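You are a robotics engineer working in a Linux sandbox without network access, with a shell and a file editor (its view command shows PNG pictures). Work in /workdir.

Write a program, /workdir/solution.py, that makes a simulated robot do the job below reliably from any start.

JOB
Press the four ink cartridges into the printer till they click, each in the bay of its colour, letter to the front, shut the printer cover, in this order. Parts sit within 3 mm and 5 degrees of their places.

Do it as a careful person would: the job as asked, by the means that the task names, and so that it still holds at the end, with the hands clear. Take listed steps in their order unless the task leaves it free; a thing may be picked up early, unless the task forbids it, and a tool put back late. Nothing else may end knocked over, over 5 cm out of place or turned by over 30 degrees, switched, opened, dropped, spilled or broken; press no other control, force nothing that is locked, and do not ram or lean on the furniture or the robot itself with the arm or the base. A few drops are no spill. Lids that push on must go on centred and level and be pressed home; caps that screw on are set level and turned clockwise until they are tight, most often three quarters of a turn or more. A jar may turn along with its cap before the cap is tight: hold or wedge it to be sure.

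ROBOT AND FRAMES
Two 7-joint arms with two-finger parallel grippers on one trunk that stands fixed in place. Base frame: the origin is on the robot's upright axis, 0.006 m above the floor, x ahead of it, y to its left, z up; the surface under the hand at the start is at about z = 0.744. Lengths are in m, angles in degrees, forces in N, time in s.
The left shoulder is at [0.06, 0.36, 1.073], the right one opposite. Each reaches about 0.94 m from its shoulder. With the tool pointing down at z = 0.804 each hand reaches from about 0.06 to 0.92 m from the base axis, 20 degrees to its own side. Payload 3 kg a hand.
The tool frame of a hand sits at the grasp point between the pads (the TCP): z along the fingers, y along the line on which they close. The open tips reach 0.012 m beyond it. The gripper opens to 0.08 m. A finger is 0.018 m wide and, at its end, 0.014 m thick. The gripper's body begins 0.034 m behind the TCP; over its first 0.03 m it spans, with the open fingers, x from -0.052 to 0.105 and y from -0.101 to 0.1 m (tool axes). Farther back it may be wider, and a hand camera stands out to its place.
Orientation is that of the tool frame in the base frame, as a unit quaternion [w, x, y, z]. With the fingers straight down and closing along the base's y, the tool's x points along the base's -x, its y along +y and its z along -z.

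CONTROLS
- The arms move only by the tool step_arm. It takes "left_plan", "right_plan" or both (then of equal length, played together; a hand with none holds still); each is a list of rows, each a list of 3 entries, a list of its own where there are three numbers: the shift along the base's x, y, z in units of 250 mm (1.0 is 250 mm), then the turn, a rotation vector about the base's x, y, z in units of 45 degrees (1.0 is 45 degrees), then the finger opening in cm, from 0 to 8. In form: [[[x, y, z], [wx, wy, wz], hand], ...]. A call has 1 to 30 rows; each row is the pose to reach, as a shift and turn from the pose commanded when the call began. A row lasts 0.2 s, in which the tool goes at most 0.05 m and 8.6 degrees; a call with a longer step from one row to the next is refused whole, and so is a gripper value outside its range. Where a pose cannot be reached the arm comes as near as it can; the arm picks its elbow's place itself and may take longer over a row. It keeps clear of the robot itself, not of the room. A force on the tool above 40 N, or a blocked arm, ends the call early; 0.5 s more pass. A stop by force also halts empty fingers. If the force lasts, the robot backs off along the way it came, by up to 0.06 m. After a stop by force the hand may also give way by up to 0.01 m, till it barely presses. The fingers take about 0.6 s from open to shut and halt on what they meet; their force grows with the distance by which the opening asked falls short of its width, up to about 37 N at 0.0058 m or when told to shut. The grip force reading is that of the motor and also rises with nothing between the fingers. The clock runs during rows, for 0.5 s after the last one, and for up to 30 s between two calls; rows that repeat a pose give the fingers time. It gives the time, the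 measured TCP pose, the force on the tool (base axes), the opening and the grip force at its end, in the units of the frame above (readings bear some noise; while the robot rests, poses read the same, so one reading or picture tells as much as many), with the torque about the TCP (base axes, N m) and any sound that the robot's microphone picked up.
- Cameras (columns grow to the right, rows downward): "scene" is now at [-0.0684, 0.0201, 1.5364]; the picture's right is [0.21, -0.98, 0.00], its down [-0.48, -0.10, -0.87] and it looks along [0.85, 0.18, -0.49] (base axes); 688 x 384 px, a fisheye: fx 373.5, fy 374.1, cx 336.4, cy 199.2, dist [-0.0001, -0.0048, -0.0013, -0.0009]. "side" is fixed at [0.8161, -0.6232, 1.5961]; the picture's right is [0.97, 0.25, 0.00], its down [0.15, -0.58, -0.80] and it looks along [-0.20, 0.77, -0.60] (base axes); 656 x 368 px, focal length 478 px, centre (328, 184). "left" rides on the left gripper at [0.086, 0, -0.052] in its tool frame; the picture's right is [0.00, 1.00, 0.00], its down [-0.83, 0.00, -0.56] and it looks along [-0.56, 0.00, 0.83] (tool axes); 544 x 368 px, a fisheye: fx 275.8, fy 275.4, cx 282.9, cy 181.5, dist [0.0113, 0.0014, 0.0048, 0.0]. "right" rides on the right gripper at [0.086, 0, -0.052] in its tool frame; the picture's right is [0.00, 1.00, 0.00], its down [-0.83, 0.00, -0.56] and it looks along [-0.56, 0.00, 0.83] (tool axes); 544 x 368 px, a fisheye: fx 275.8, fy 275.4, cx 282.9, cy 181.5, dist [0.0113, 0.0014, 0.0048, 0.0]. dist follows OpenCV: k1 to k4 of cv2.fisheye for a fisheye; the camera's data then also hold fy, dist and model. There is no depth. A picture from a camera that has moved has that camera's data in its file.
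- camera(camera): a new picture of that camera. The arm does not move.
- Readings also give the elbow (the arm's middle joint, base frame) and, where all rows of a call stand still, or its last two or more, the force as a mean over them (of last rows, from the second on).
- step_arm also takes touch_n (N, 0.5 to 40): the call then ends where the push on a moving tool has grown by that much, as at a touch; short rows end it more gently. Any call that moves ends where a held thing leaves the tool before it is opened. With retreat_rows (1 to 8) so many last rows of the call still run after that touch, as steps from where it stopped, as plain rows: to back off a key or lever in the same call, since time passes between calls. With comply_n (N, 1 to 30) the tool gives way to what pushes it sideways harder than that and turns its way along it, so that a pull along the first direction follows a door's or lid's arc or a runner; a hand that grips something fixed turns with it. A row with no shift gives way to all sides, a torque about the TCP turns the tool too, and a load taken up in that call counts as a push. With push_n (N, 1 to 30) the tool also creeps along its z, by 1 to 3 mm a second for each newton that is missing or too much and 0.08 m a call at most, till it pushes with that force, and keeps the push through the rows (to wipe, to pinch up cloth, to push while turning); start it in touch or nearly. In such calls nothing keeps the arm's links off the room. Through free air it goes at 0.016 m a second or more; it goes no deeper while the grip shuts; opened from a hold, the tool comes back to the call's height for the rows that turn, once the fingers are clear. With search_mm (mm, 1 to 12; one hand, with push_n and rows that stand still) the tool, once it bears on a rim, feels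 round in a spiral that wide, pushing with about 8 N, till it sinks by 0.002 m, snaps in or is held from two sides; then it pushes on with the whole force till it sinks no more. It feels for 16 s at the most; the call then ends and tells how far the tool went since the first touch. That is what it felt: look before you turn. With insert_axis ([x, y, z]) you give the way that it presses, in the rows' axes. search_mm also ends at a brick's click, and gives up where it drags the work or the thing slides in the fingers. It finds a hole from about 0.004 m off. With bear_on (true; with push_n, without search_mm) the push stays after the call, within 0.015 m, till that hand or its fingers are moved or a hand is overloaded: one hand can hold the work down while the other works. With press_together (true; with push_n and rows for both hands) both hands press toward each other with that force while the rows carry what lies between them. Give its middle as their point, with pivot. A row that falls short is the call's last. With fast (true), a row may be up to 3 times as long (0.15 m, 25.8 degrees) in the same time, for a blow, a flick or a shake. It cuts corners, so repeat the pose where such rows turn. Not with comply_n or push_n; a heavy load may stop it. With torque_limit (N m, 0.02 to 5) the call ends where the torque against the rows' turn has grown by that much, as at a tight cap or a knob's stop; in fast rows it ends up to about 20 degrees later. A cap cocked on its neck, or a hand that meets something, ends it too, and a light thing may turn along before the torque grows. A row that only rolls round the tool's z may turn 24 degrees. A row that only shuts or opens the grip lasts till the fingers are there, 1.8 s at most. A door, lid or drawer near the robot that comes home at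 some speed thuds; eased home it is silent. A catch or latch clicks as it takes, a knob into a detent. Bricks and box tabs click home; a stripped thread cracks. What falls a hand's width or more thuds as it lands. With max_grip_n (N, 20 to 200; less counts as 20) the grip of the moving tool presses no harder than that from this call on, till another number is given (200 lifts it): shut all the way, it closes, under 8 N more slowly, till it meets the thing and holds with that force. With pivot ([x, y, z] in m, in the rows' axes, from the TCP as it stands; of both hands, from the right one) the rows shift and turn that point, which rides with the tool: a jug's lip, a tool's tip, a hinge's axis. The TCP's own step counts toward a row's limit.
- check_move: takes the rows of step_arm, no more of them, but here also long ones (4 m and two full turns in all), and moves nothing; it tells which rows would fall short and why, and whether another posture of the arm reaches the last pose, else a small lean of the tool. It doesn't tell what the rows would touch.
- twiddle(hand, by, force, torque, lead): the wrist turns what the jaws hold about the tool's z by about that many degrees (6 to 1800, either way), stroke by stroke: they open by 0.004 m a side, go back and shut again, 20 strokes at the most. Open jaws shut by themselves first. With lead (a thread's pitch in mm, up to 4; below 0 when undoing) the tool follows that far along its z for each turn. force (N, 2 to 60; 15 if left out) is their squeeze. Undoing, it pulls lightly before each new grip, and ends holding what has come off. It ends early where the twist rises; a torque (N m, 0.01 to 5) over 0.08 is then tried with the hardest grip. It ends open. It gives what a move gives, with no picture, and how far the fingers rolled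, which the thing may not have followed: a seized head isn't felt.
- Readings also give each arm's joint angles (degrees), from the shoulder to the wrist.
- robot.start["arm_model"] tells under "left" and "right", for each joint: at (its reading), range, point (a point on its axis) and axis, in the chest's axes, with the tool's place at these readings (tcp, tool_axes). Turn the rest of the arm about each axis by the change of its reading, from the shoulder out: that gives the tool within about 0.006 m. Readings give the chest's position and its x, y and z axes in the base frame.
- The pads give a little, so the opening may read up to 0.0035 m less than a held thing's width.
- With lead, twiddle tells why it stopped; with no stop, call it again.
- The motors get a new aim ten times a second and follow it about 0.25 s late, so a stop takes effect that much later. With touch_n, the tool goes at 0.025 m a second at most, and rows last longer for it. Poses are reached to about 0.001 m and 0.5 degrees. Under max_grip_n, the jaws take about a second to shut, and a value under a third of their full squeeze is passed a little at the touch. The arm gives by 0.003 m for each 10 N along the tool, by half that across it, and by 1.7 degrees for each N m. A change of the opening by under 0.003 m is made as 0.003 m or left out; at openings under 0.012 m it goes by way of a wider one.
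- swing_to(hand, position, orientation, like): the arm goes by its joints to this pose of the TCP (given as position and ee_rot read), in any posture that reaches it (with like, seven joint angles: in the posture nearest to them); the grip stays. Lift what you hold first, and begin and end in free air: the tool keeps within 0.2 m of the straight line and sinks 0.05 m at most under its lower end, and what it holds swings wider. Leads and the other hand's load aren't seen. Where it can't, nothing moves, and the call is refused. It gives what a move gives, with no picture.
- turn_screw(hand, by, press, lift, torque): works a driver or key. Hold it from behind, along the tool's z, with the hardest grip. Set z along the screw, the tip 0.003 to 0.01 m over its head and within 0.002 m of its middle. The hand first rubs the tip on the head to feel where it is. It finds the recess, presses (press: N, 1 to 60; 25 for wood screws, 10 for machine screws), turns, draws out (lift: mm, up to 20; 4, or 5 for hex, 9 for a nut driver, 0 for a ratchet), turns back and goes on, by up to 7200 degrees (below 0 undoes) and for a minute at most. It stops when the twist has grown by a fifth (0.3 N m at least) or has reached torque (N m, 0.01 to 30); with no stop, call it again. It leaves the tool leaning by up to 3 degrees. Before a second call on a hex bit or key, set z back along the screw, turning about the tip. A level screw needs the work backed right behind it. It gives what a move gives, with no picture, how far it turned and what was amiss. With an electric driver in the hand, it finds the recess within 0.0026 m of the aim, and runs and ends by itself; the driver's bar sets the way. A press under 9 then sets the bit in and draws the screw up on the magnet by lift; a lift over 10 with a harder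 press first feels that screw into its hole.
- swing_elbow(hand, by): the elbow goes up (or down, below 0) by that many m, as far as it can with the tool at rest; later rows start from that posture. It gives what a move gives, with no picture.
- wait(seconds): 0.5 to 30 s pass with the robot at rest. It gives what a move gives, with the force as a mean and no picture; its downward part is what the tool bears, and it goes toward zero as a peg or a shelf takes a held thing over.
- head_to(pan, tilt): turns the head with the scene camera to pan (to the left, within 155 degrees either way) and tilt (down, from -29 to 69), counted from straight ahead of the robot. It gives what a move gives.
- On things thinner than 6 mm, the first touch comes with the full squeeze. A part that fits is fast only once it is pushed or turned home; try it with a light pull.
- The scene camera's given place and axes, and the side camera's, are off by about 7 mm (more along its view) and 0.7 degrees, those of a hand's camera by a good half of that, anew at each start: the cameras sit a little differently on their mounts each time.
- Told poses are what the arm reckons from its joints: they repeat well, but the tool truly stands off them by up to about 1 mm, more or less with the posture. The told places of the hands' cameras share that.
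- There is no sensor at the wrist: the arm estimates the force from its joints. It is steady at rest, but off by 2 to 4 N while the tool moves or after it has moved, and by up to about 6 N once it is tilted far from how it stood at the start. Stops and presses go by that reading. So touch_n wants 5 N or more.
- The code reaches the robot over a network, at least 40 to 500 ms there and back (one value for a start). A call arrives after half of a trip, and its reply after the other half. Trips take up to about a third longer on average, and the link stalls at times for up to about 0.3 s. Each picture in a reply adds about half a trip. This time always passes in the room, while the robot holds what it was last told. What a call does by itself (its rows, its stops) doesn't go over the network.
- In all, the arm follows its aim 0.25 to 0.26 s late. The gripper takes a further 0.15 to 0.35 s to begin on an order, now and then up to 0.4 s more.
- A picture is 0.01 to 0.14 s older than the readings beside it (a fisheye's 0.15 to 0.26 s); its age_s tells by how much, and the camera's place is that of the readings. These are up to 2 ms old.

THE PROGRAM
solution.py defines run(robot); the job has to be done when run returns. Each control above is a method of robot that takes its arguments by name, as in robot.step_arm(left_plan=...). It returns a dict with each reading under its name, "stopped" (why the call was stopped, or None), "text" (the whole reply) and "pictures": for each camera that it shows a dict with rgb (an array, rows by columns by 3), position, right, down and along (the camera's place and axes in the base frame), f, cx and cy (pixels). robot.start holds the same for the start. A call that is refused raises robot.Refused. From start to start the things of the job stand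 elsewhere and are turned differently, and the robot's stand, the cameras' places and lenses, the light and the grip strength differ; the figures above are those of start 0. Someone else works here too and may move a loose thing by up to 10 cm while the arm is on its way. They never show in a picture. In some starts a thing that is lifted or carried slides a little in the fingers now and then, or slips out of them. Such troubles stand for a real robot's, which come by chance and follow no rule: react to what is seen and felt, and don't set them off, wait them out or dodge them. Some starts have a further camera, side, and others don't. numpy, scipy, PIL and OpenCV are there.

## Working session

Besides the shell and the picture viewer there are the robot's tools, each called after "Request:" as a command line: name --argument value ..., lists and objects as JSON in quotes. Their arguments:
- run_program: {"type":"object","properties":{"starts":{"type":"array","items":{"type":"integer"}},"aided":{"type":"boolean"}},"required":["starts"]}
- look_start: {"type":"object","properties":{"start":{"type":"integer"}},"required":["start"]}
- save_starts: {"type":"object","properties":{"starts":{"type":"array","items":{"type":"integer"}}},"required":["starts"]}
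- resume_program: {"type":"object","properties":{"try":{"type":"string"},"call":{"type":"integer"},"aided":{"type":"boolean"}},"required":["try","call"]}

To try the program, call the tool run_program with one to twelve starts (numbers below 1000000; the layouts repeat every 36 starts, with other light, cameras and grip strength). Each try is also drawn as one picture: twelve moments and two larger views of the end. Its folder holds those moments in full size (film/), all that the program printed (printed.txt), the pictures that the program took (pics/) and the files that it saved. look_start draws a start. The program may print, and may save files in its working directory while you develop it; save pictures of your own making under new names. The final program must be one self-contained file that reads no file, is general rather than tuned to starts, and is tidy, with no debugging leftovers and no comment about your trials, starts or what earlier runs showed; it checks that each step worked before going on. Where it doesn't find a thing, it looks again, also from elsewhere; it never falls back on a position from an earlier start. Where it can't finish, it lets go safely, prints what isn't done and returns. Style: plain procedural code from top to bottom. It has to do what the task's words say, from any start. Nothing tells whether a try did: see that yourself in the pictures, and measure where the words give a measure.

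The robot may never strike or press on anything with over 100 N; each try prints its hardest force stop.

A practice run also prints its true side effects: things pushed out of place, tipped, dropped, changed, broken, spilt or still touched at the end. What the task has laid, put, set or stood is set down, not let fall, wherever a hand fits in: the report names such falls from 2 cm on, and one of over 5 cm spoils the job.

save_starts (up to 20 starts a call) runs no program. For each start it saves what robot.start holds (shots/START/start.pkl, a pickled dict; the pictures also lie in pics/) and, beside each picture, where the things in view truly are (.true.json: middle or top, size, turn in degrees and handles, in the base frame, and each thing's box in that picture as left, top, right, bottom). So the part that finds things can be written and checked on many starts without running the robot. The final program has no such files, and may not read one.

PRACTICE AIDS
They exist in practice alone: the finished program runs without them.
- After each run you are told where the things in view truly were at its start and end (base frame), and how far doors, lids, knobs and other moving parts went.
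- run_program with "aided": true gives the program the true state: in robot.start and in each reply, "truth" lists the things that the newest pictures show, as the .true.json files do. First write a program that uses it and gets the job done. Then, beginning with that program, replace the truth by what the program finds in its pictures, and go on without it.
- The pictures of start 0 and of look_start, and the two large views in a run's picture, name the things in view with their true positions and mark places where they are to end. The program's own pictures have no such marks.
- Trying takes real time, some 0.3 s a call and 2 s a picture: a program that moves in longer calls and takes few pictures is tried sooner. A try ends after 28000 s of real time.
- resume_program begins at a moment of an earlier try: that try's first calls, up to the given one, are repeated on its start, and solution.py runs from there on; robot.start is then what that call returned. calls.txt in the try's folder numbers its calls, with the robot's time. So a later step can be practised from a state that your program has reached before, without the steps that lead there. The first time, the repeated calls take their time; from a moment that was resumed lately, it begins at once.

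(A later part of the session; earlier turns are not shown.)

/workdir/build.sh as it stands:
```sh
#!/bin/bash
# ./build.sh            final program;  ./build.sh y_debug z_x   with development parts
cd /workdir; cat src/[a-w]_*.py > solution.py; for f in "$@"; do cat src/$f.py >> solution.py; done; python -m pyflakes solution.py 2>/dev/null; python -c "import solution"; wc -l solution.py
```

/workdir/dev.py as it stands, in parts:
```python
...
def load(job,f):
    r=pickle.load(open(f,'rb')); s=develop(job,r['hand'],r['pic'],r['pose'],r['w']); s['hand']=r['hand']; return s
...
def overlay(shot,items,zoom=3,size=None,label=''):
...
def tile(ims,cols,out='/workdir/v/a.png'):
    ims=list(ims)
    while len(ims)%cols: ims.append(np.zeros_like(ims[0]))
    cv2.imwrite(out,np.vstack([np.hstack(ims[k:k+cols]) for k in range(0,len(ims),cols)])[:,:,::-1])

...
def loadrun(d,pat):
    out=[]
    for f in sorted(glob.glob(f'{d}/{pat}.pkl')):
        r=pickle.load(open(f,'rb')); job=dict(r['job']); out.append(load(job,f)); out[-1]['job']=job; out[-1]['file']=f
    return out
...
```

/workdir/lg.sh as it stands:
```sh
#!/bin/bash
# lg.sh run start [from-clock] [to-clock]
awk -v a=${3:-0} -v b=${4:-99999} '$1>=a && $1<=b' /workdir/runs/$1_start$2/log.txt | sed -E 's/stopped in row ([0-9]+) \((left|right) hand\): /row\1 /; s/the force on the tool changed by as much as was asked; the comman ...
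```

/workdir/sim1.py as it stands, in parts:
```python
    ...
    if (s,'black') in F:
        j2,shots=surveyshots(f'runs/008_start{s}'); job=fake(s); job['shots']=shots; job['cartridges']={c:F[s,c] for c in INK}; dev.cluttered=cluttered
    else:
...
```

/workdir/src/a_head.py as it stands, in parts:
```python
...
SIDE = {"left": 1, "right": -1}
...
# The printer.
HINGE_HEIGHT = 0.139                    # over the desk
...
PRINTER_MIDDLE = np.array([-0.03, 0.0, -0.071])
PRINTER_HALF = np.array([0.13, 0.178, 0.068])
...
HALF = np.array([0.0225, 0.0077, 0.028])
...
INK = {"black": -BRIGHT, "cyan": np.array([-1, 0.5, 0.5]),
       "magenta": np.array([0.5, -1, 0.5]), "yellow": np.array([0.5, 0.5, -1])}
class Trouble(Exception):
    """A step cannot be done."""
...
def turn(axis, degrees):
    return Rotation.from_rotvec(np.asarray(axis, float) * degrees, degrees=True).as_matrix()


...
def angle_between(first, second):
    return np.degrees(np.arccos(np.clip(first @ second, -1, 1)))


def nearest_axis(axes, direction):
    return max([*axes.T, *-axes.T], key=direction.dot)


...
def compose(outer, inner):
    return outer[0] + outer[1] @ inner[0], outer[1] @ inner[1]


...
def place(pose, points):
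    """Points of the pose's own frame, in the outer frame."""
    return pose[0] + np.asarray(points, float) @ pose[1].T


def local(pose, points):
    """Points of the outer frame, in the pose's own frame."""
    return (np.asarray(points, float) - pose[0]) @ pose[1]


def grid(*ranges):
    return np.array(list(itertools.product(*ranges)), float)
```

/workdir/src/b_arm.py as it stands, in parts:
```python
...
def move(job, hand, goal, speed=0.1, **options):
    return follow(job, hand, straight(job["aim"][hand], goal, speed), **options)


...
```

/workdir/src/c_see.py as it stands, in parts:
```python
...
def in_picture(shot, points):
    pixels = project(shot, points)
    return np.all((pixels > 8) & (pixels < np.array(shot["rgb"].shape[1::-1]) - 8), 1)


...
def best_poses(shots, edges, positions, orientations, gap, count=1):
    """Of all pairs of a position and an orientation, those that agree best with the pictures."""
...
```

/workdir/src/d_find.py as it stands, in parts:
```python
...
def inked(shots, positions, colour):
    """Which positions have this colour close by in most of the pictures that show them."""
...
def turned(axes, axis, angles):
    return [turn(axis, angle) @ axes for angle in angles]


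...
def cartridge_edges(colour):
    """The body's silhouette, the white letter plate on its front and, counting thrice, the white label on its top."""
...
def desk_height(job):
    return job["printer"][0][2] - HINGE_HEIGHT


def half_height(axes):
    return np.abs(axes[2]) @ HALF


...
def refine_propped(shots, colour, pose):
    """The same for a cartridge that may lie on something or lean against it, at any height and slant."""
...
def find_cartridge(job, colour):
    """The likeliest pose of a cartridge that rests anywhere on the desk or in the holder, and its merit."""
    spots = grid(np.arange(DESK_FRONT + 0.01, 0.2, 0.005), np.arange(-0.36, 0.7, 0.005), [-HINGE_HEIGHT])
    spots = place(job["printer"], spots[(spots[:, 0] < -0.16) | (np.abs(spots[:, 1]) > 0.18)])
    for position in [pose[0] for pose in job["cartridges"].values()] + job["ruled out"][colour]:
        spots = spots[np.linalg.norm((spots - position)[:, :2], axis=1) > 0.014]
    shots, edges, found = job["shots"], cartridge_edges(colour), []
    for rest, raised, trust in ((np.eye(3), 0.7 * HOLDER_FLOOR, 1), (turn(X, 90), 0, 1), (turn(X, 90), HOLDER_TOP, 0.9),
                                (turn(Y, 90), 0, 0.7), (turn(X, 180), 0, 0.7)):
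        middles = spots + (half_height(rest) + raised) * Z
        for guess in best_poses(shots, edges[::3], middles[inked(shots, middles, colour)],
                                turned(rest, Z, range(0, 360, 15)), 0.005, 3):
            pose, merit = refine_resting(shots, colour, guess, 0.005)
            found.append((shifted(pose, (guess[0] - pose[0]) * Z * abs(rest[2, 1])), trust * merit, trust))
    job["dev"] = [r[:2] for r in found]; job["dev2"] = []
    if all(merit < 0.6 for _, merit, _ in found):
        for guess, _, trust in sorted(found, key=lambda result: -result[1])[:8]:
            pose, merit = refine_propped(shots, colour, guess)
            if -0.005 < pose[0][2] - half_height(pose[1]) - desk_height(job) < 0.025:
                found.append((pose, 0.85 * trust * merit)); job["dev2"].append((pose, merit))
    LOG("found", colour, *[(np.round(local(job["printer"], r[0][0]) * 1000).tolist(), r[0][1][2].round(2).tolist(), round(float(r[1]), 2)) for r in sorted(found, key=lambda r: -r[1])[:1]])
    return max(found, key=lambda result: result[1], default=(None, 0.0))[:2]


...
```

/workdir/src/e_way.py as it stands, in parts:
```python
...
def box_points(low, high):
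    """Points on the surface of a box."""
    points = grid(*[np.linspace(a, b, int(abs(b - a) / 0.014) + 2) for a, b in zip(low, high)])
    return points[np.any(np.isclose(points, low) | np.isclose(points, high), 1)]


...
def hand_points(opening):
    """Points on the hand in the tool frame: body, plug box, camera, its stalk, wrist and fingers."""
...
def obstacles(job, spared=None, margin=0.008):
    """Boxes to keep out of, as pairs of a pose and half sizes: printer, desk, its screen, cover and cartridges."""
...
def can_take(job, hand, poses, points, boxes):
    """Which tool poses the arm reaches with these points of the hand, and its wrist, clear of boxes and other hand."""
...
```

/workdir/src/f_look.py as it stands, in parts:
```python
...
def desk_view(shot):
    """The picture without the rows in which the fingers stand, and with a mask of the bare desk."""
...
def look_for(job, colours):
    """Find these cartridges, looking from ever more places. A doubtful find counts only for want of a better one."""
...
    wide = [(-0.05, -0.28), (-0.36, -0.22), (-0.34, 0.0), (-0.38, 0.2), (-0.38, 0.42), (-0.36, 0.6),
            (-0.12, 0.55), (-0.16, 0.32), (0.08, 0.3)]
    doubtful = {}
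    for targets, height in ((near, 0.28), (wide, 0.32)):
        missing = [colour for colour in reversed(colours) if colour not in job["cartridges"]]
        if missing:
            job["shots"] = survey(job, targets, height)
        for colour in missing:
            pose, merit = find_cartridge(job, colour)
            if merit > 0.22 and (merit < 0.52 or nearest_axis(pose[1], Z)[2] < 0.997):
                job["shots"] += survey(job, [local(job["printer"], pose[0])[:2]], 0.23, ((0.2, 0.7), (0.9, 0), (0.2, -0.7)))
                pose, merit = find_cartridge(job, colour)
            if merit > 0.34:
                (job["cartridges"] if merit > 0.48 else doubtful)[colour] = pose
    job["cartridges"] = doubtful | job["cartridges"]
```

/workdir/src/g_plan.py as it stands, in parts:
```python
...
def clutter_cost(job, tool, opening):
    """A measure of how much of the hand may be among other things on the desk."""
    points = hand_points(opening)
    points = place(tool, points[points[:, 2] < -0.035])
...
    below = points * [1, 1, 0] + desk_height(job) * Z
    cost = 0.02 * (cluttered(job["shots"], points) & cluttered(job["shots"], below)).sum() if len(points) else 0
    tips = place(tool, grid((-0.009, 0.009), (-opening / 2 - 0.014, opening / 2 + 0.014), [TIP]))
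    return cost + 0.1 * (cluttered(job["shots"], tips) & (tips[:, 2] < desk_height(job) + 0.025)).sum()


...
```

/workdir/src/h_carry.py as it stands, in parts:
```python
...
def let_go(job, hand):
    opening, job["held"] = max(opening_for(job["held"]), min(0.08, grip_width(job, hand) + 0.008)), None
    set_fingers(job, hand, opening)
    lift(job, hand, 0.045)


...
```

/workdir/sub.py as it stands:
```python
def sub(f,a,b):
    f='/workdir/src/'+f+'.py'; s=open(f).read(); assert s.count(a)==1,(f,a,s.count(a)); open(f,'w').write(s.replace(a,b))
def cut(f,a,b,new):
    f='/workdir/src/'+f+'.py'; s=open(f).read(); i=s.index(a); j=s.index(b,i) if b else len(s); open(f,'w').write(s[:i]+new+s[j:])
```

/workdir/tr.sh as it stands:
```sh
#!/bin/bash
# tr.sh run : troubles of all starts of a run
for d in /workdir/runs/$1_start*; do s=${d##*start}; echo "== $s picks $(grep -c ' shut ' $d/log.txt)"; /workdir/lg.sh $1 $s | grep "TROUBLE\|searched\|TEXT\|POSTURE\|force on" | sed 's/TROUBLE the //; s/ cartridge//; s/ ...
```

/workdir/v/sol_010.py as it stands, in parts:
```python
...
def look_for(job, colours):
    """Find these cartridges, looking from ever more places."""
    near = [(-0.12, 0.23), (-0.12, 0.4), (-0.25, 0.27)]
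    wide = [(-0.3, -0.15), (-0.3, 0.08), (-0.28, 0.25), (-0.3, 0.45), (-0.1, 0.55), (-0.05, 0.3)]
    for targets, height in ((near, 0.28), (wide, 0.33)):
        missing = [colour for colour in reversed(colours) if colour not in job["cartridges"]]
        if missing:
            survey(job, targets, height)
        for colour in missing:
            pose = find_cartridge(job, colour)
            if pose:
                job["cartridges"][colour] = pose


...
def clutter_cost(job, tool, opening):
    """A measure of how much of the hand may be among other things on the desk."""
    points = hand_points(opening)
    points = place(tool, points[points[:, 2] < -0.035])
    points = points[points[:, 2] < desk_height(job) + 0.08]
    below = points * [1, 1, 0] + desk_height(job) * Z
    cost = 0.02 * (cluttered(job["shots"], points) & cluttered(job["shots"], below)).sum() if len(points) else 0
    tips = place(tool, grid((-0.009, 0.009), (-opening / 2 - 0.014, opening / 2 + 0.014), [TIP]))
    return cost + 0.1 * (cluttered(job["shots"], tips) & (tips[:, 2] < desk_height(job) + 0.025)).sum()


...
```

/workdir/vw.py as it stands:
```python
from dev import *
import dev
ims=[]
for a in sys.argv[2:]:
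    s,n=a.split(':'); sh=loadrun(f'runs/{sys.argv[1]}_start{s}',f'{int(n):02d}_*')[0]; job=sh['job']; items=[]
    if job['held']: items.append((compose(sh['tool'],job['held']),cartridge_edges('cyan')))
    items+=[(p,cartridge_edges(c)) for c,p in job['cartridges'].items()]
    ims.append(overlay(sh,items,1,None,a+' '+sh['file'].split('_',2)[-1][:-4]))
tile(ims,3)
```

View /workdir/v/a.png

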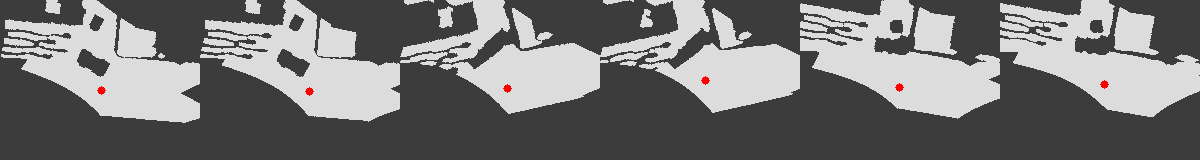

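```bash
cd /workdir && python - <<'E'
from sub import *
sub('f_look','near = [(-0.12, 0.23), (-0.12, 0.4), (-0.25, 0.27)]','near = [(-0.12, 0.4), (-0.12, 0.23), (-0.25, 0.27), (-0.38, 0.3)]')
sub('g_plan','''    points = points[points[:, 2] < desk_height(job) + 0.08]
''','''    points = points[(points[:, 2] < desk_height(job) + 0.08) & (local(job["printer"], points)[:, 0] > DESK_FRONT + 0.02)]
''')
sub('a_head','''HINGE_HEIGHT = 0.139                    # over the desk
''','''HINGE_HEIGHT = 0.139                    # over the desk
DESK_FRONT = -0.47                      # the desk's front edge, from the hinge
''')
sub('d_find','np.arange(-0.46, 0.2, 0.005)','np.arange(DESK_FRONT + 0.01, 0.2, 0.005)')
E
cat > t28.py <<'E'
# stage roll grips with a synthetic clutter map: front strip is free
from dev import *
import dev
src=open('sim1.py').read().replace("dev.cluttered=cluttered","dev.cluttered=(lambda job,c0:lambda sh,p:c0(sh,p)&(local(job['printer'],p)[:,0]>-0.32))(job,cluttered)")
exec(src)
E
./build.sh y_debug; OMP_NUM_THREADS=1 python t28.py 16 7 9 13 21 22 & OMP_NUM_THREADS=1 python t28.py 34 5 14 18 27 10; wait
```

```text
1228 solution.py
16 | y Ry+0 | m Ry-0 | c Ry+12 | b Lx-12d(0.4) Rx+48rd Ry+0 4
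34 | b Ry+0 | m Lx-0d Ry+0 | c Lx-6d Ry+0 | y Lx+0d(0.2) Rx-24rd Ry-0 6
7 | b Ry+0 | m Lx-0d Ry+0 | c Lx-18d(0.2) Ry-0 | y Lz-12d(0.4) Lx+48rd Ry+0 5
5 | b Ry-0 | m Lx+0d Ry+0 | c Lx-18d(0.2) Ry-0 | y Rx-30rd(0.7) Ry-0 5
9 | y Ry+0 | m Lx-0d Ry+0 | c Lx-18d(0.2) Ry-0 | b Rx-24rd(0.4) Ry+0 5
14 | b Ry+12 | m Lx-0d Ry+0 | c Lx-12d(0.1) Ry-0 | y Rx-24rd(0.2) Ry-0 5
13 | y Ry-12 | m Lx-0d Ry-0 | c Lx-30(0.5) Ry-0 | b Rx+48r Ry+0 5
18 | y Lx+0d Ry-0 | m Lx+0d Ry+0 | c Lx-18d(0.3) Ry+0 | b Rx-0d(0.1) Rx+48rd Ry+0 6
27 | b Lx-0d Ry+0 | y Ry-0 | m Ry-0 | c Ry-0d Ry+0 4
21 | y Ry+0 | b Ry+0 | c Lx+0d Ry+0 | m Ly-48d Ry+0 8
22 | y Ly+0d Ry-0 | b Lx-0d Ry-0 | m Ry-12 | c Ry+12 4
10 | y Lx+6d Ry-0 | b Lx+6d Ry+0 | m Lx-0d Ry-0 | c Lx+24(0.1) Ry+0 5
```

```bash
cd /workdir && cat > src/z_scatter.py <<'E'


# ---------------------------------------------------------------- practice fixture: leave each cartridge askew once
_pick_up, _done = pick_up, set()
def pick_up(job, colour):
    hand, roll = _pick_up(job, colour)
    if colour in _done: return hand, roll
    _done.add(colour)
    rng = np.random.default_rng(int(abs(job['robot'].start['left_position'][0]) * 1e5) + len(_done))
    p, a = job['aim'][hand]; body = a @ job['held'][1]
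    for _ in range(50):
        goal = p + np.r_[rng.uniform(-0.025, 0.025, 2), -0.015], turn(Z, rng.uniform(-40, 40)) @ turn(body[:, 0], rng.choice([-25, 25])) @ a
        pts = np.vstack([hand_points(0.06), place(job['held'], box_points(-HALF, HALF))])
        if can_take(job, hand, [goal], pts, obstacles(job))[0][0]: move(job, hand, goal); break
    let_go(job, hand)
    raise Trouble(f'the FIXTURE left {colour}')
E
./build.sh y_debug z_scatter
```

```text
1244 solution.py
```

Request:
run_program --starts '[1,2,3,4]'

```text
start 1: the program ran to its end; ended at 4407 s after 1455 calls; force stops 0; side effects: none; picture: runs/017_start1/film.png
truly, at the start (base frame, m): ink cartridge middle [0.565, 0.132, 0.778], turned 80.0 degrees; ink cartridge middle [0.553, 0.061, 0.778], turned 80.0 degrees; ink cartridge middle [0.562, 0.096, 0.778], turned -100.0 degrees; ink cartridge middle [0.574, 0.167, 0.778], turned -100.0 degrees; printer cover middle [0.736, -0.222, 0.955], turned to 116.8 degrees (shut 0.0, open 125.0)
truly, at the end (base frame, m): ink cartridge middle [0.577, 0.155, 0.771], turned -85.0 degrees; ink cartridge middle [0.629, -0.252, 0.845], turned -94.0 degrees; ink cartridge middle [0.627, -0.278, 0.845], turned -94.0 degrees; ink cartridge middle [0.652, 0.227, 0.761], turned 176.0 degrees; printer cover middle [0.736, -0.222, 0.955], turned to 117.1 degrees (shut 0.0, open 125.0)
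truly, parts that move: printer cover turns from 0 (shut) to 125 (open) degrees: 116.8 at the start, 116.8 to 117.1 on the way, 117.1 at the end; end desk cable flap turns from 0 (shut) to 95 (open) degrees: -0 at the start, -0 to -0 on the way, -0 at the end
Not done: the black cartridge is not in its bay.
Not done: the yellow cartridge is not in its bay.
Not done: the cover is not shut.

start 2: the program ran to its end; ended at 739 s after 356 calls; force stops 0; side effects: none; picture: runs/017_start2/film.png
truly, at the start (base frame, m): ink cartridge middle [0.635, 0.031, 0.789], turned 115.0 degrees; ink cartridge middle [0.666, -0.034, 0.789], turned 115.0 degrees; ink cartridge middle [0.653, -0.001, 0.789], turned -65.0 degrees; ink cartridge middle [0.623, 0.065, 0.789], turned -65.0 degrees; printer cover middle [0.825, -0.249, 0.969], turned to 110.5 degrees (shut 0.0, open 125.0)
truly, at the end (base frame, m): ink cartridge middle [0.73, -0.271, 0.856], turned -84.0 degrees; ink cartridge middle [0.733, -0.297, 0.856], turned -84.0 degrees; ink cartridge middle [0.735, -0.323, 0.857], turned -84.0 degrees; ink cartridge middle [0.738, -0.349, 0.856], turned -84.0 degrees; printer cover middle [0.722, -0.26, 0.894], turned to -0.0 degrees (shut 0.0, open 125.0); inkjet printer middle [0.77, -0.255, 0.824], turned -84.0 degrees
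truly, parts that move: printer cover turns from 0 (shut) to 125 (open) degrees: 110.5 at the start, -0 to 110.9 on the way, -0 at the end; end desk cable flap turns from 0 (shut) to 95 (open) degrees: -0 at the start, -0 to -0 on the way, -0 at the end
Done.

start 3: the program ran to its end; ended at 5148 s after 1710 calls; force stops 0; side effects: none; picture: runs/017_start3/film.png
truly, at the start (base frame, m): ink cartridge middle [0.59, 0.114, 0.783], turned 113.0 degrees; ink cartridge middle [0.619, 0.048, 0.783], turned 113.0 degrees; ink cartridge middle [0.607, 0.082, 0.783], turned -67.0 degrees; ink cartridge middle [0.578, 0.148, 0.783], turned -67.0 degrees; printer cover middle [0.788, -0.216, 0.964], turned to 107.5 degrees (shut 0.0, open 125.0)
truly, at the end (base frame, m): ink cartridge middle [0.594, 0.125, 0.78], turned 116.0 degrees; ink cartridge middle [0.691, -0.242, 0.85], turned -97.0 degrees; ink cartridge middle [0.688, -0.268, 0.85], turned -97.0 degrees; ink cartridge middle [0.584, 0.163, 0.781], turned -64.0 degrees; printer cover middle [0.789, -0.216, 0.964], turned to 107.6 degrees (shut 0.0, open 125.0); yellow plug middle [0.644, 0.338, 0.756], turned 173.0 degrees
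truly, parts that move: printer cover turns from 0 (shut) to 125 (open) degrees: 107.5 at the start, 107.5 to 107.6 on the way, 107.6 at the end; end desk cable flap turns from 0 (shut) to 95 (open) degrees: 6 at the start, 6 to 6 on the way, 6 at the end
Not done: the black cartridge is not in its bay.
Not done: the yellow cartridge is not in its bay.
Not done: the cover is not shut.

start 4: the program ran to its end; ended at 3587 s after 1257 calls; force stops 1, the hardest at 40 N; side effects: none; picture: runs/017_start4/film.png
truly, at the start (base frame, m): ink cartridge middle [0.666, 0.109, 0.79], turned 85.0 degrees; ink cartridge middle [0.659, 0.037, 0.79], turned 85.0 degrees; ink cartridge middle [0.665, 0.073, 0.79], turned -95.0 degrees; ink cartridge middle [0.672, 0.144, 0.79], turned -95.0 degrees; printer cover middle [0.724, -0.235, 0.968], turned to 114.0 degrees (shut 0.0, open 125.0); inkjet printer middle [0.664, -0.227, 0.825], turned -97.0 degrees
truly, at the end (base frame, m): ink cartridge middle [0.622, -0.234, 0.857], turned -97.0 degrees; ink cartridge middle [0.618, -0.26, 0.857], turned -98.0 degrees; ink cartridge middle [0.615, -0.286, 0.858], turned -97.0 degrees; ink cartridge middle [0.612, -0.312, 0.857], turned -98.0 degrees; printer cover middle [0.617, -0.222, 0.894], turned to -0.0 degrees (shut 0.0, open 125.0); inkjet printer middle [0.664, -0.227, 0.825], turned -97.0 degrees; yellow plug middle [0.571, 0.321, 0.763], turned 173.0 degrees; blue plug middle [0.645, 0.296, 0.763], turned 173.0 degrees
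truly, parts that move: printer cover turns from 0 (shut) to 125 (open) degrees: 114 at the start, -0 to 114.5 on the way, -0 at the end; end desk cable flap turns from 0 (shut) to 95 (open) degrees: 8.7 at the start, 8.7 to 8.7 on the way, 8.7 at the end
Done.
```

```bash
cd /workdir; sed -i 's/\\|TEXT\\|POSTURE//' tr.sh; sed -i "s/| grep -v '! row\[0-9\]\* TOUCH'/| grep -v '! row[0-9]* TOUCH\\\\|can: row 1$\\\\|ELBOW\\\\|UNW'/" lg.sh; for s in 1 2 3 4; do echo == $s; ./lg.sh 017 $s | grep TROUBLE | sed 's/TROUBLE the //; s/ cartridge//; s/ out of the fingers//; s/TROUBLE //' | cut -c1-48 | tr '\n' ';'; echo; done
```

```text
== 1
87 #7 FIXTURE left yellow;181 #15 FIXTURE left black;318 #26 FIXTURE left magenta;663 #59 FIXTURE left cyan;812 #73 yellow is no longer where it was seen;937 #84 black is no longer where it was seen;1304 #117 yellow is no longer where it was seen;1524 #137 black is no longer where it was seen;1808 #165 yellow does not stay where it is seen;2044 #188 yellow is no longer where it was seen;2290 #212 yellow is no longer where it was seen;2525 #235 yellow is no longer where it was seen;2763 #257 yellow does not stay where it is seen;2995 #280 yellow is no longer where it was seen;3212 #300 yellow is no longer where it was seen;3426 #320 yellow is no longer where it was seen;3660 #343 yellow is no longer where it was seen;3899 #365 yellow does not stay where it is seen;4139 #388 yellow is no longer where it was seen;4402 #414 yellow is no longer where it was seen;
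== 2
87 #7 FIXTURE left yellow;165 #12 FIXTURE left black;321 #23 FIXTURE left magenta;364 #28 FIXTURE left cyan;
== 3
127 #10 yellow slipped;203 #15 yellow slipped;301 #23 FIXTURE left black;554 #46 FIXTURE left magenta;870 #75 fingers did not get hold of the magenta;1181 #104 FIXTURE left cyan;1508 #136 black is no longer where it was seen;1977 #179 magenta is no longer where it was seen;2306 #210 black was not found;2532 #235 black was not found;2782 #260 black was not found;3069 #286 yellow is no longer where it was seen;3325 #312 yellow is no longer where it was seen;3585 #338 yellow is no longer where it was seen;3852 #364 black is no longer where it was seen;4113 #390 yellow is no longer where it was seen;4373 #416 yellow is no longer where it was seen;4628 #442 yellow is no longer where it was seen;4889 #468 yellow is no longer where it was seen;5112 #493 black was not found;
== 4
135 #10 FIXTURE left yellow;360 #30 FIXTURE left black;626 #53 FIXTURE left magenta;950 #82 FIXTURE left cyan;1308 #114 fingers did not get hold of the yellow;1703 #149 magenta slipped;1996 #175 cyan slipped;2259 #199 black slipped;2551 #223 yellow slipped;2742 #239 right hand was stopped on its way (the;2977 #258 black slipped;3102 #266 magenta slipped;
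```

```bash
cd /workdir; ./lg.sh 017 1 660 940 | sed 's/\.0\b//g' | cut -c1-130; python vw.py 017 1:60 1:61 1:64 1:66 1:73 1:84
```

```text
663 #59 TROUBLE the FIXTURE left cyan
682 #63 found yellow ([-88, 442, -119], [0.11, 0.99, 0.05], 0.57)
701 #66 found yellow ([-87, 442, -131], [0, -1, -0], 0.52)
701 #66 found cyan ([-54, 263, -126], [0.36, -0.93, -0.02], 0.59)
733 #69 found cyan ([-54, 262, -131], [0, 1, -0], 0.57)
733 #69 found black ([-154, 365, -113], [0, 1, 0], 0.48)
775 #72 found black ([-154, 365, -113], [-0, 1, 0], 0.53)
775 #72 grip yellow left 90 False [ -87. 442.2 -131.3] up [ 0. -1. -0.] closing [1. 0. 0.] tool up [-0.4 0. -0.9]
812 #73 hover yellow [ 0.2 -7.9 0.5] [-0. -0. 2.6] 0.18
812 #73 TROUBLE the yellow cartridge is no longer where it was seen
829 #77 found yellow ([-88, 442, -123], [0.06, -1, -0.02], 0.57)
829 #77 found cyan ([-55, 262, -126], [0.36, -0.93, 0.01], 0.68)
852 #80 found cyan ([-54, 261, -131], [0, 1, 0], 0.63)
852 #80 found black ([-4, 401, -118], [1, 0, 0], 0.38)
895 #83 found black ([-154, 364, -113], [-0, 1, 0], 0.54)
895 #83 grip black right 0 False [-153.8 364.3 -113.3] up [-0. 1. 0.] closing [1. 0. 0.] tool up [-0.3 -0. -1. ]
937 #84 hover black [2.5 1.9 0.6] [ -0. -0. 179.9] 0.28
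937 #84 TROUBLE the black cartridge is no longer where it was seen
```

View /workdir/v/a.png

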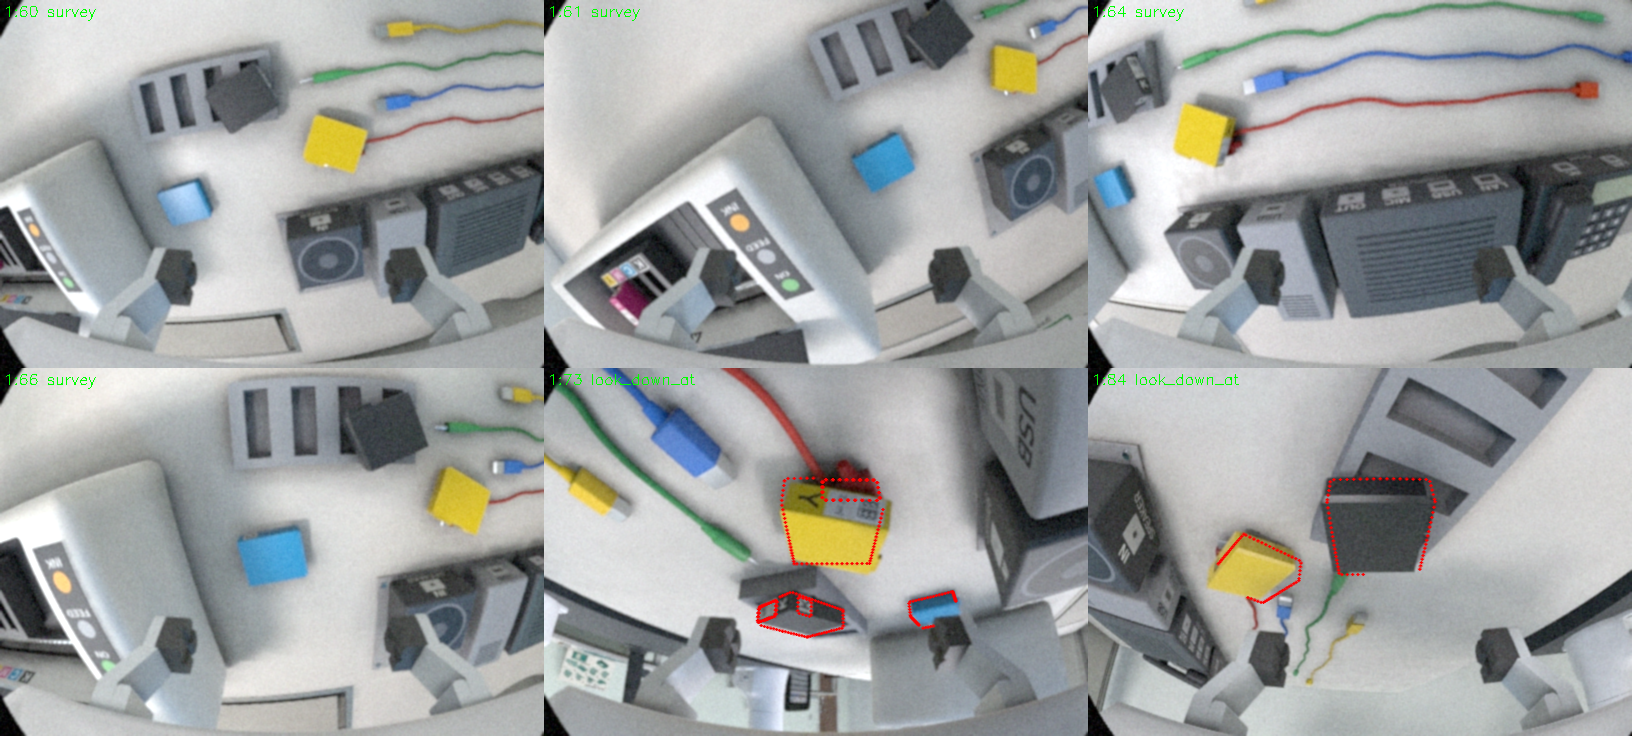

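```bash
cd /workdir && ls runs/017_start3/*look_down* runs/017_start4/*look_down* | sed 's/.*start//; s/_look.*//' | sort -t/ -k1,1n -k2,2n | tr '\n' ' '; python vw.py 017 3:105 3:136 3:179 3:286 4:83 4:114
```

```text
3/10 3/15 3/23 3/46 3/75 3/104 3/136 3/168 3/170 3/172 3/176 3/179 3/205 3/207 3/286 3/312 3/338 3/364 3/390 3/416 3/442 3/468 4/10 4/30 4/53 4/82 4/114 4/146 4/149 4/175 4/198 4/199 4/219 4/221 4/223 4/256 4/258 4/263 4/266 4/271 4/276 4/278 4/280 4/285 4/287 4/291 4/293 4/295 
```

View /workdir/v/a.png

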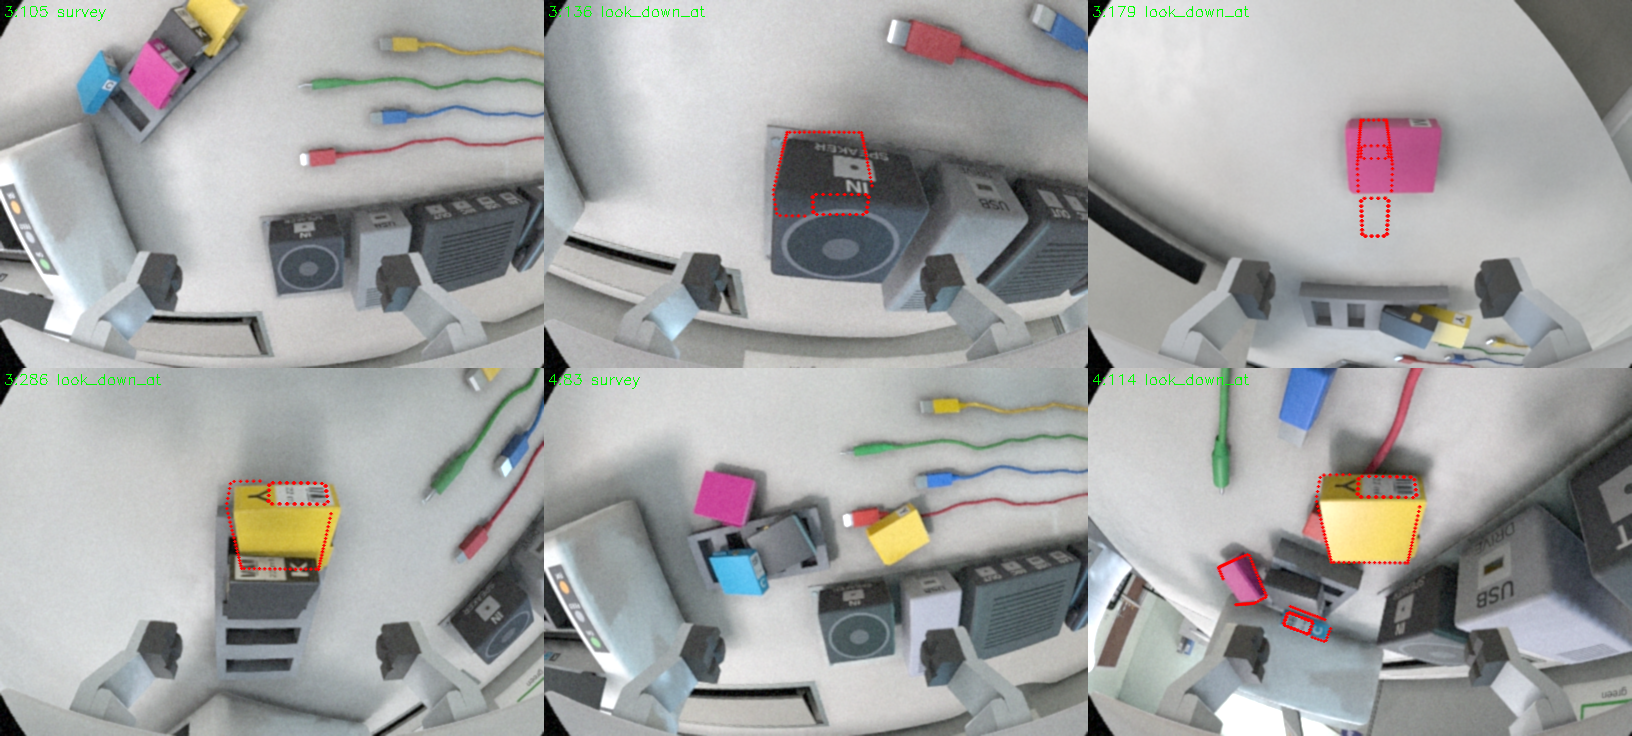

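```bash
cd /workdir && for s in 1 2 3 4; do echo "== $s"; ./lg.sh 017 $s | grep -E " (shut|hover) " | awk '{printf "%s%s ", ($3=="shut"?"*":$2 substr($4,1,1)), ($3=="hover"?":"$NF:"")}'; echo; done; ./lg.sh 017 3 1900 1980 | cut -c1-150; ./lg.sh 017 4 2730 2745 | cut -c1-220
```

```text
== 1
#7y:0.9 * #15b:0.54 * #26m:0.87 * #52m:0.77 * #54m:0.9 * #58c:0.44 #59c:0.37 * #73y:0.18 #84b:0.28 #107c:0.69 #108c:0.69 * #110c:0.85 * #112c:0.95 * #116y:0.44 #117y:0.32 #137b:0.3 #163y:0.38 #164y:0.68 #165y:0.36 #188y:0.15 #211y:0.37 #212y:0.31 #235y:0.34 #255y:0.43 #256y:0.6 #257y:0.43 #280y:0.32 #300y:0.3 #320y:0.34 #343y:0.2 #363y:0.42 #364y:0.53 #365y:0.43 #388y:0.19 #414y:0.17 
== 2
#7y:0.85 * #12b:0.61 * #17b:0.82 * #19b:0.93 * #23m:0.62 * #28c:0.63 * #33m:0.72 * #35m:0.91 * #37m:0.97 * #41c:0.82 * #43c:0.97 * #47y:0.74 #48y:0.95 #49y:0.86 * #51y:0.95 * #53y:0.96 * 
== 3
#10y:0.91 * #15y:0.92 * #23b:0.56 * #46m:0.7 * #75m:0.83 * #104c:0.65 * #136b:0.29 #168c:0.79 * #170c:0.71 * #172c:0.95 * #176m:0.79 * #179m:0.13 #205m:0.87 * #207m:0.97 * #286y:0.21 #312y:0.14 #338y:0.2 #364b:0.21 #390y:0.09 #416y:0.1 #442y:0.21 #468y:0.29 
== 4
#10y:0.87 * #30b:0.53 * #53m:0.78 * #82c:0.76 * #114y:0.68 * #146m:0.65 * #149m:0.84 * #175c:0.76 * #198b:0.69 #199b:0.76 * #219y:0.7 * #221y:0.77 * #223y:0.97 * #256b:0.93 * #258b:0.37 * #263m:0.84 * #266m:0.92 * #271m:0.92 * #276y:0.88 * #278y:0.78 * #280y:0.98 * #285c:0.91 * #287c:0.95 * #291b:0.73 * #293b:0.54 * #295b:0.82 * 
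1903 #172 shut -0.1 0.0153 35.7 [-0.4, -0.8, -0.5]
1910 #173 held cyan [ 0.3 -0.1 5.7] [-0.1 0.1 -0.1] 0.96
1910 #173 off bay -44.0 0.3 0.4
1915 #174 held cyan [ 0.3 0. -0.1] [-0. 0.3 0. ] 0.9
1915 #174 off bay -4.2 0.1 0.4
1919 #175 held cyan [ 0.5 -0. -0.3] [ 0. 0.2 -0. ] 0.8
1919 #175 off bay 9.9 1.0 0.3
1929 #175 press 1.4 [-3.7, -1.7, 14.6]
1930 #175 ! None snap
1930 #175 press snap -0.1 [-5.9, -2.4, 19.6]
1931 #175 grip magenta left 90.0 False [-190.3 289.2 -109.4] up [ 0. -0.9 0.5] closing [ 1. -0. -0.] tool up [ 0. 0. -1.]
1941 #176 hover magenta [1.8 0.7 1.5] [ 0.4 -0.8 -0.3] 0.79
1949 #176 shut 0.2 0.0452 35.8 [-0.3, -0.3, 1.4]
1955 #177 held magenta [-0.4 -0.2 11.1] [ 0.2 20.1 -0.1] 0.88
1959 #178 held magenta [-0.4 -0. 0.1] [-0.1 -0.5 0.1] 0.93
1962 #178 set -0.3 [0.9, -1.1, -0.3]
1965 #178 grip magenta right 0 True [-340. 180. -111.] up [0. 0. 1.] closing [0. 1. 0.] tool up [-0. 0. -1.]
1977 #179 hover magenta [-4.2 -6.1 -0.1] [-96.4 152. -0. ] 0.13
1977 #179 TROUBLE the magenta cartridge is no longer where it was seen
2739 #239 TEXT right hand out of reach, approached as far as the arm can: row 22 (row 22: the arm would meet the other arm; short by 0.006 m and 1.0 degrees)
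2742 #239 TROUBLE the right hand was stopped on its way (the arm fell short)
```

```bash
cd /workdir && cat > t29.py <<'E'
# reference poses for the episodes of run 017 by a broad search over all pictures
from dev import *
EP=[(1,8,15),(1,16,26),(1,27,52),(1,60,84),(1,138,165),(2,8,12),(2,13,17),(2,24,28),(2,29,33),(3,16,23),(3,24,46),(3,47,75),(3,76,104),(3,105,136),(3,261,286),
    (4,11,30),(4,31,53),(4,54,82),(4,83,114),(4,115,146),(4,150,175),(4,176,199),(4,200,219),(4,224,256)]
def episode(s,a,b,run='017'):
    L=[x for n in range(a,b+1) for x in loadrun(f'runs/{run}_start{s}',f'{n:02d}_*')]
    job=L[-1]['job']; job['cartridges']={}; job['ruled out']={c:[] for c in INK}
    for x in L: x['camera']=compose(x['tool'],job['mount'][x['hand']])
    return job,[desk_view(x) for x in L]
if __name__=='__main__':
  part=int(sys.argv[1]); REF={}
  for ep in EP[part::2]:
    job,shots=episode(*ep); near=shots[:4]
    spots=place(job['printer'],grid(np.arange(-0.46,0.0,0.005),np.arange(-0.1,0.55,0.005),[-HINGE_HEIGHT])); l=local(job['printer'],spots)
    spots=spots[((l[:,0]<-0.16)|(l[:,1]>0.18))&~((l[:,0]>-0.035)&(l[:,1]>0.33))]
    for c in INK:
        if c in job['seated']: continue
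        found=[]; edges=cartridge_edges(c)
        for rest,raised in ((np.eye(3),.003),(turn(X,90),0),(turn(X,90),.016),(turn(X,45),.004),(turn(X,-45),.004),(turn(Y,90),0)):
            mid=spots+(half_height(rest)+raised)*Z
            for g in best_poses(near,edges[::3],mid[inked(near,mid,c)],turned(rest,Z,range(0,360,15)),0.005,3):
                use=sorted([x for x in shots if in_picture(x,place(g,edges[:,:3])).all()],key=lambda x:np.linalg.norm(x['camera'][0]-g[0]))[:7]
                if use: found.append(refine_propped(use,c,g))
        if found: REF[ep,c]=max(found,key=lambda r:r[1])
  pickle.dump(REF,open(f'v/ref{part}.pkl','wb'))
E
time (OMP_NUM_THREADS=1 python t29.py 0 & OMP_NUM_THREADS=1 python t29.py 1; wait)
```

```text
Still running in the background as job /tmp/bash_jobs.1000/7973578f512e (pid 4805).
```

```bash
cd /workdir && ./lg.sh 017 4 2690 2742 | cut -c1-200; python - <<'E'
from dev import *
for n in (237,238,239,240):
    sh=loadrun('runs/017_start4',f'{n}_*')[0]; print(n,sh['hand'],sh['tool'][0],{h:sh['job']['aim'][h][0] for h in SIDE})
E
grep -n "^ *[0-9]* .*27[34][0-9]" runs/017_start4/calls.txt | cut -c1-200 | head -8
```

```text
2700 #239 found black ([-431.0, 359.0, -131.0], [-0.0, 1.0, -0.0], 0.61)
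2700 #239 grip black right -90.0 False [-431. 359.3 -131.3] up [-0. 1. -0.] closing [ 1. -0. 0.] tool up [ 0.7 -0. -0.7]
2739 #239 TEXT right hand out of reach, approached as far as the arm can: row 22 (row 22: the arm would meet the other arm; short by 0.006 m and 1.0 degrees)
2742 #239 TROUBLE the right hand was stopped on its way (the arm fell short)
237 left [0.66 0.33 1.01] {'left': array([0.66, 0.33, 1.01]), 'right': array([ 0.63, -0.49,  1.16])}
238 left [0.59 0.1  1.01] {'left': array([0.59, 0.1 , 1.01]), 'right': array([ 0.63, -0.49,  1.16])}
239 left [0.78 0.07 1.02] {'left': array([0.78, 0.07, 1.02]), 'right': array([ 0.63, -0.49,  1.16])}
240 left [0.64 0.17 0.97] {'left': array([0.64, 0.17, 0.97]), 'right': array([ 0.63, -0.49,  1.16])}
889:889 2733.8 s step_arm
890:890 2738.9 s step_arm
891:891 2740.1 s wait
892:892 2741.5 s swing_elbow
893:893 2742.6 s step_arm
894:894 2747.9 s step_arm
```

```bash
cd /workdir && cat > t30.py <<'E'
from t29 import *
REF={**pickle.load(open('v/ref0.pkl','rb')),**pickle.load(open('v/ref1.pkl','rb'))}
ims=[]; seen=[]; KEEP=[]
for ep in EP:
    job,shots=episode(*ep)
    for c in INK:
        if (ep,c) not in REF: continue
        p,m=REF[ep,c]
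        if p[1][2,2]>0.99 or any(s==ep[0] and cc==c and np.linalg.norm(q[0]-p[0])<0.003 for s,cc,q in seen): continue
        seen.append((ep[0],c,p)); KEEP.append((ep,c))
        use=sorted([x for x in shots if in_picture(x,place(p,box_points(-HALF,HALF))).all()],key=lambda x:np.linalg.norm(x['camera'][0]-p[0]))
        tilt=angle_between(nearest_axis(p[1],Z),Z); low=1000*(p[0][2]-half_height(p[1])-desk_height(job))
        ims+=[overlay(use[0],[(p,cartridge_edges(c))],1.6,(160,160),f'{len(KEEP)-1} {ep[0]}:{ep[1]}{c[0]} {m:.2f}'),overlay(use[min(2,len(use)-1)],[(p,cartridge_edges(c))],1.8,(160,160),f't{tilt:.0f} h{low:.0f}')]
pickle.dump([(ep,c,REF[ep,c][0]) for ep,c in KEEP],open('v/keep.pkl','wb')); tile(ims,10)
E
python t30.py
```

```text
(no output)
```

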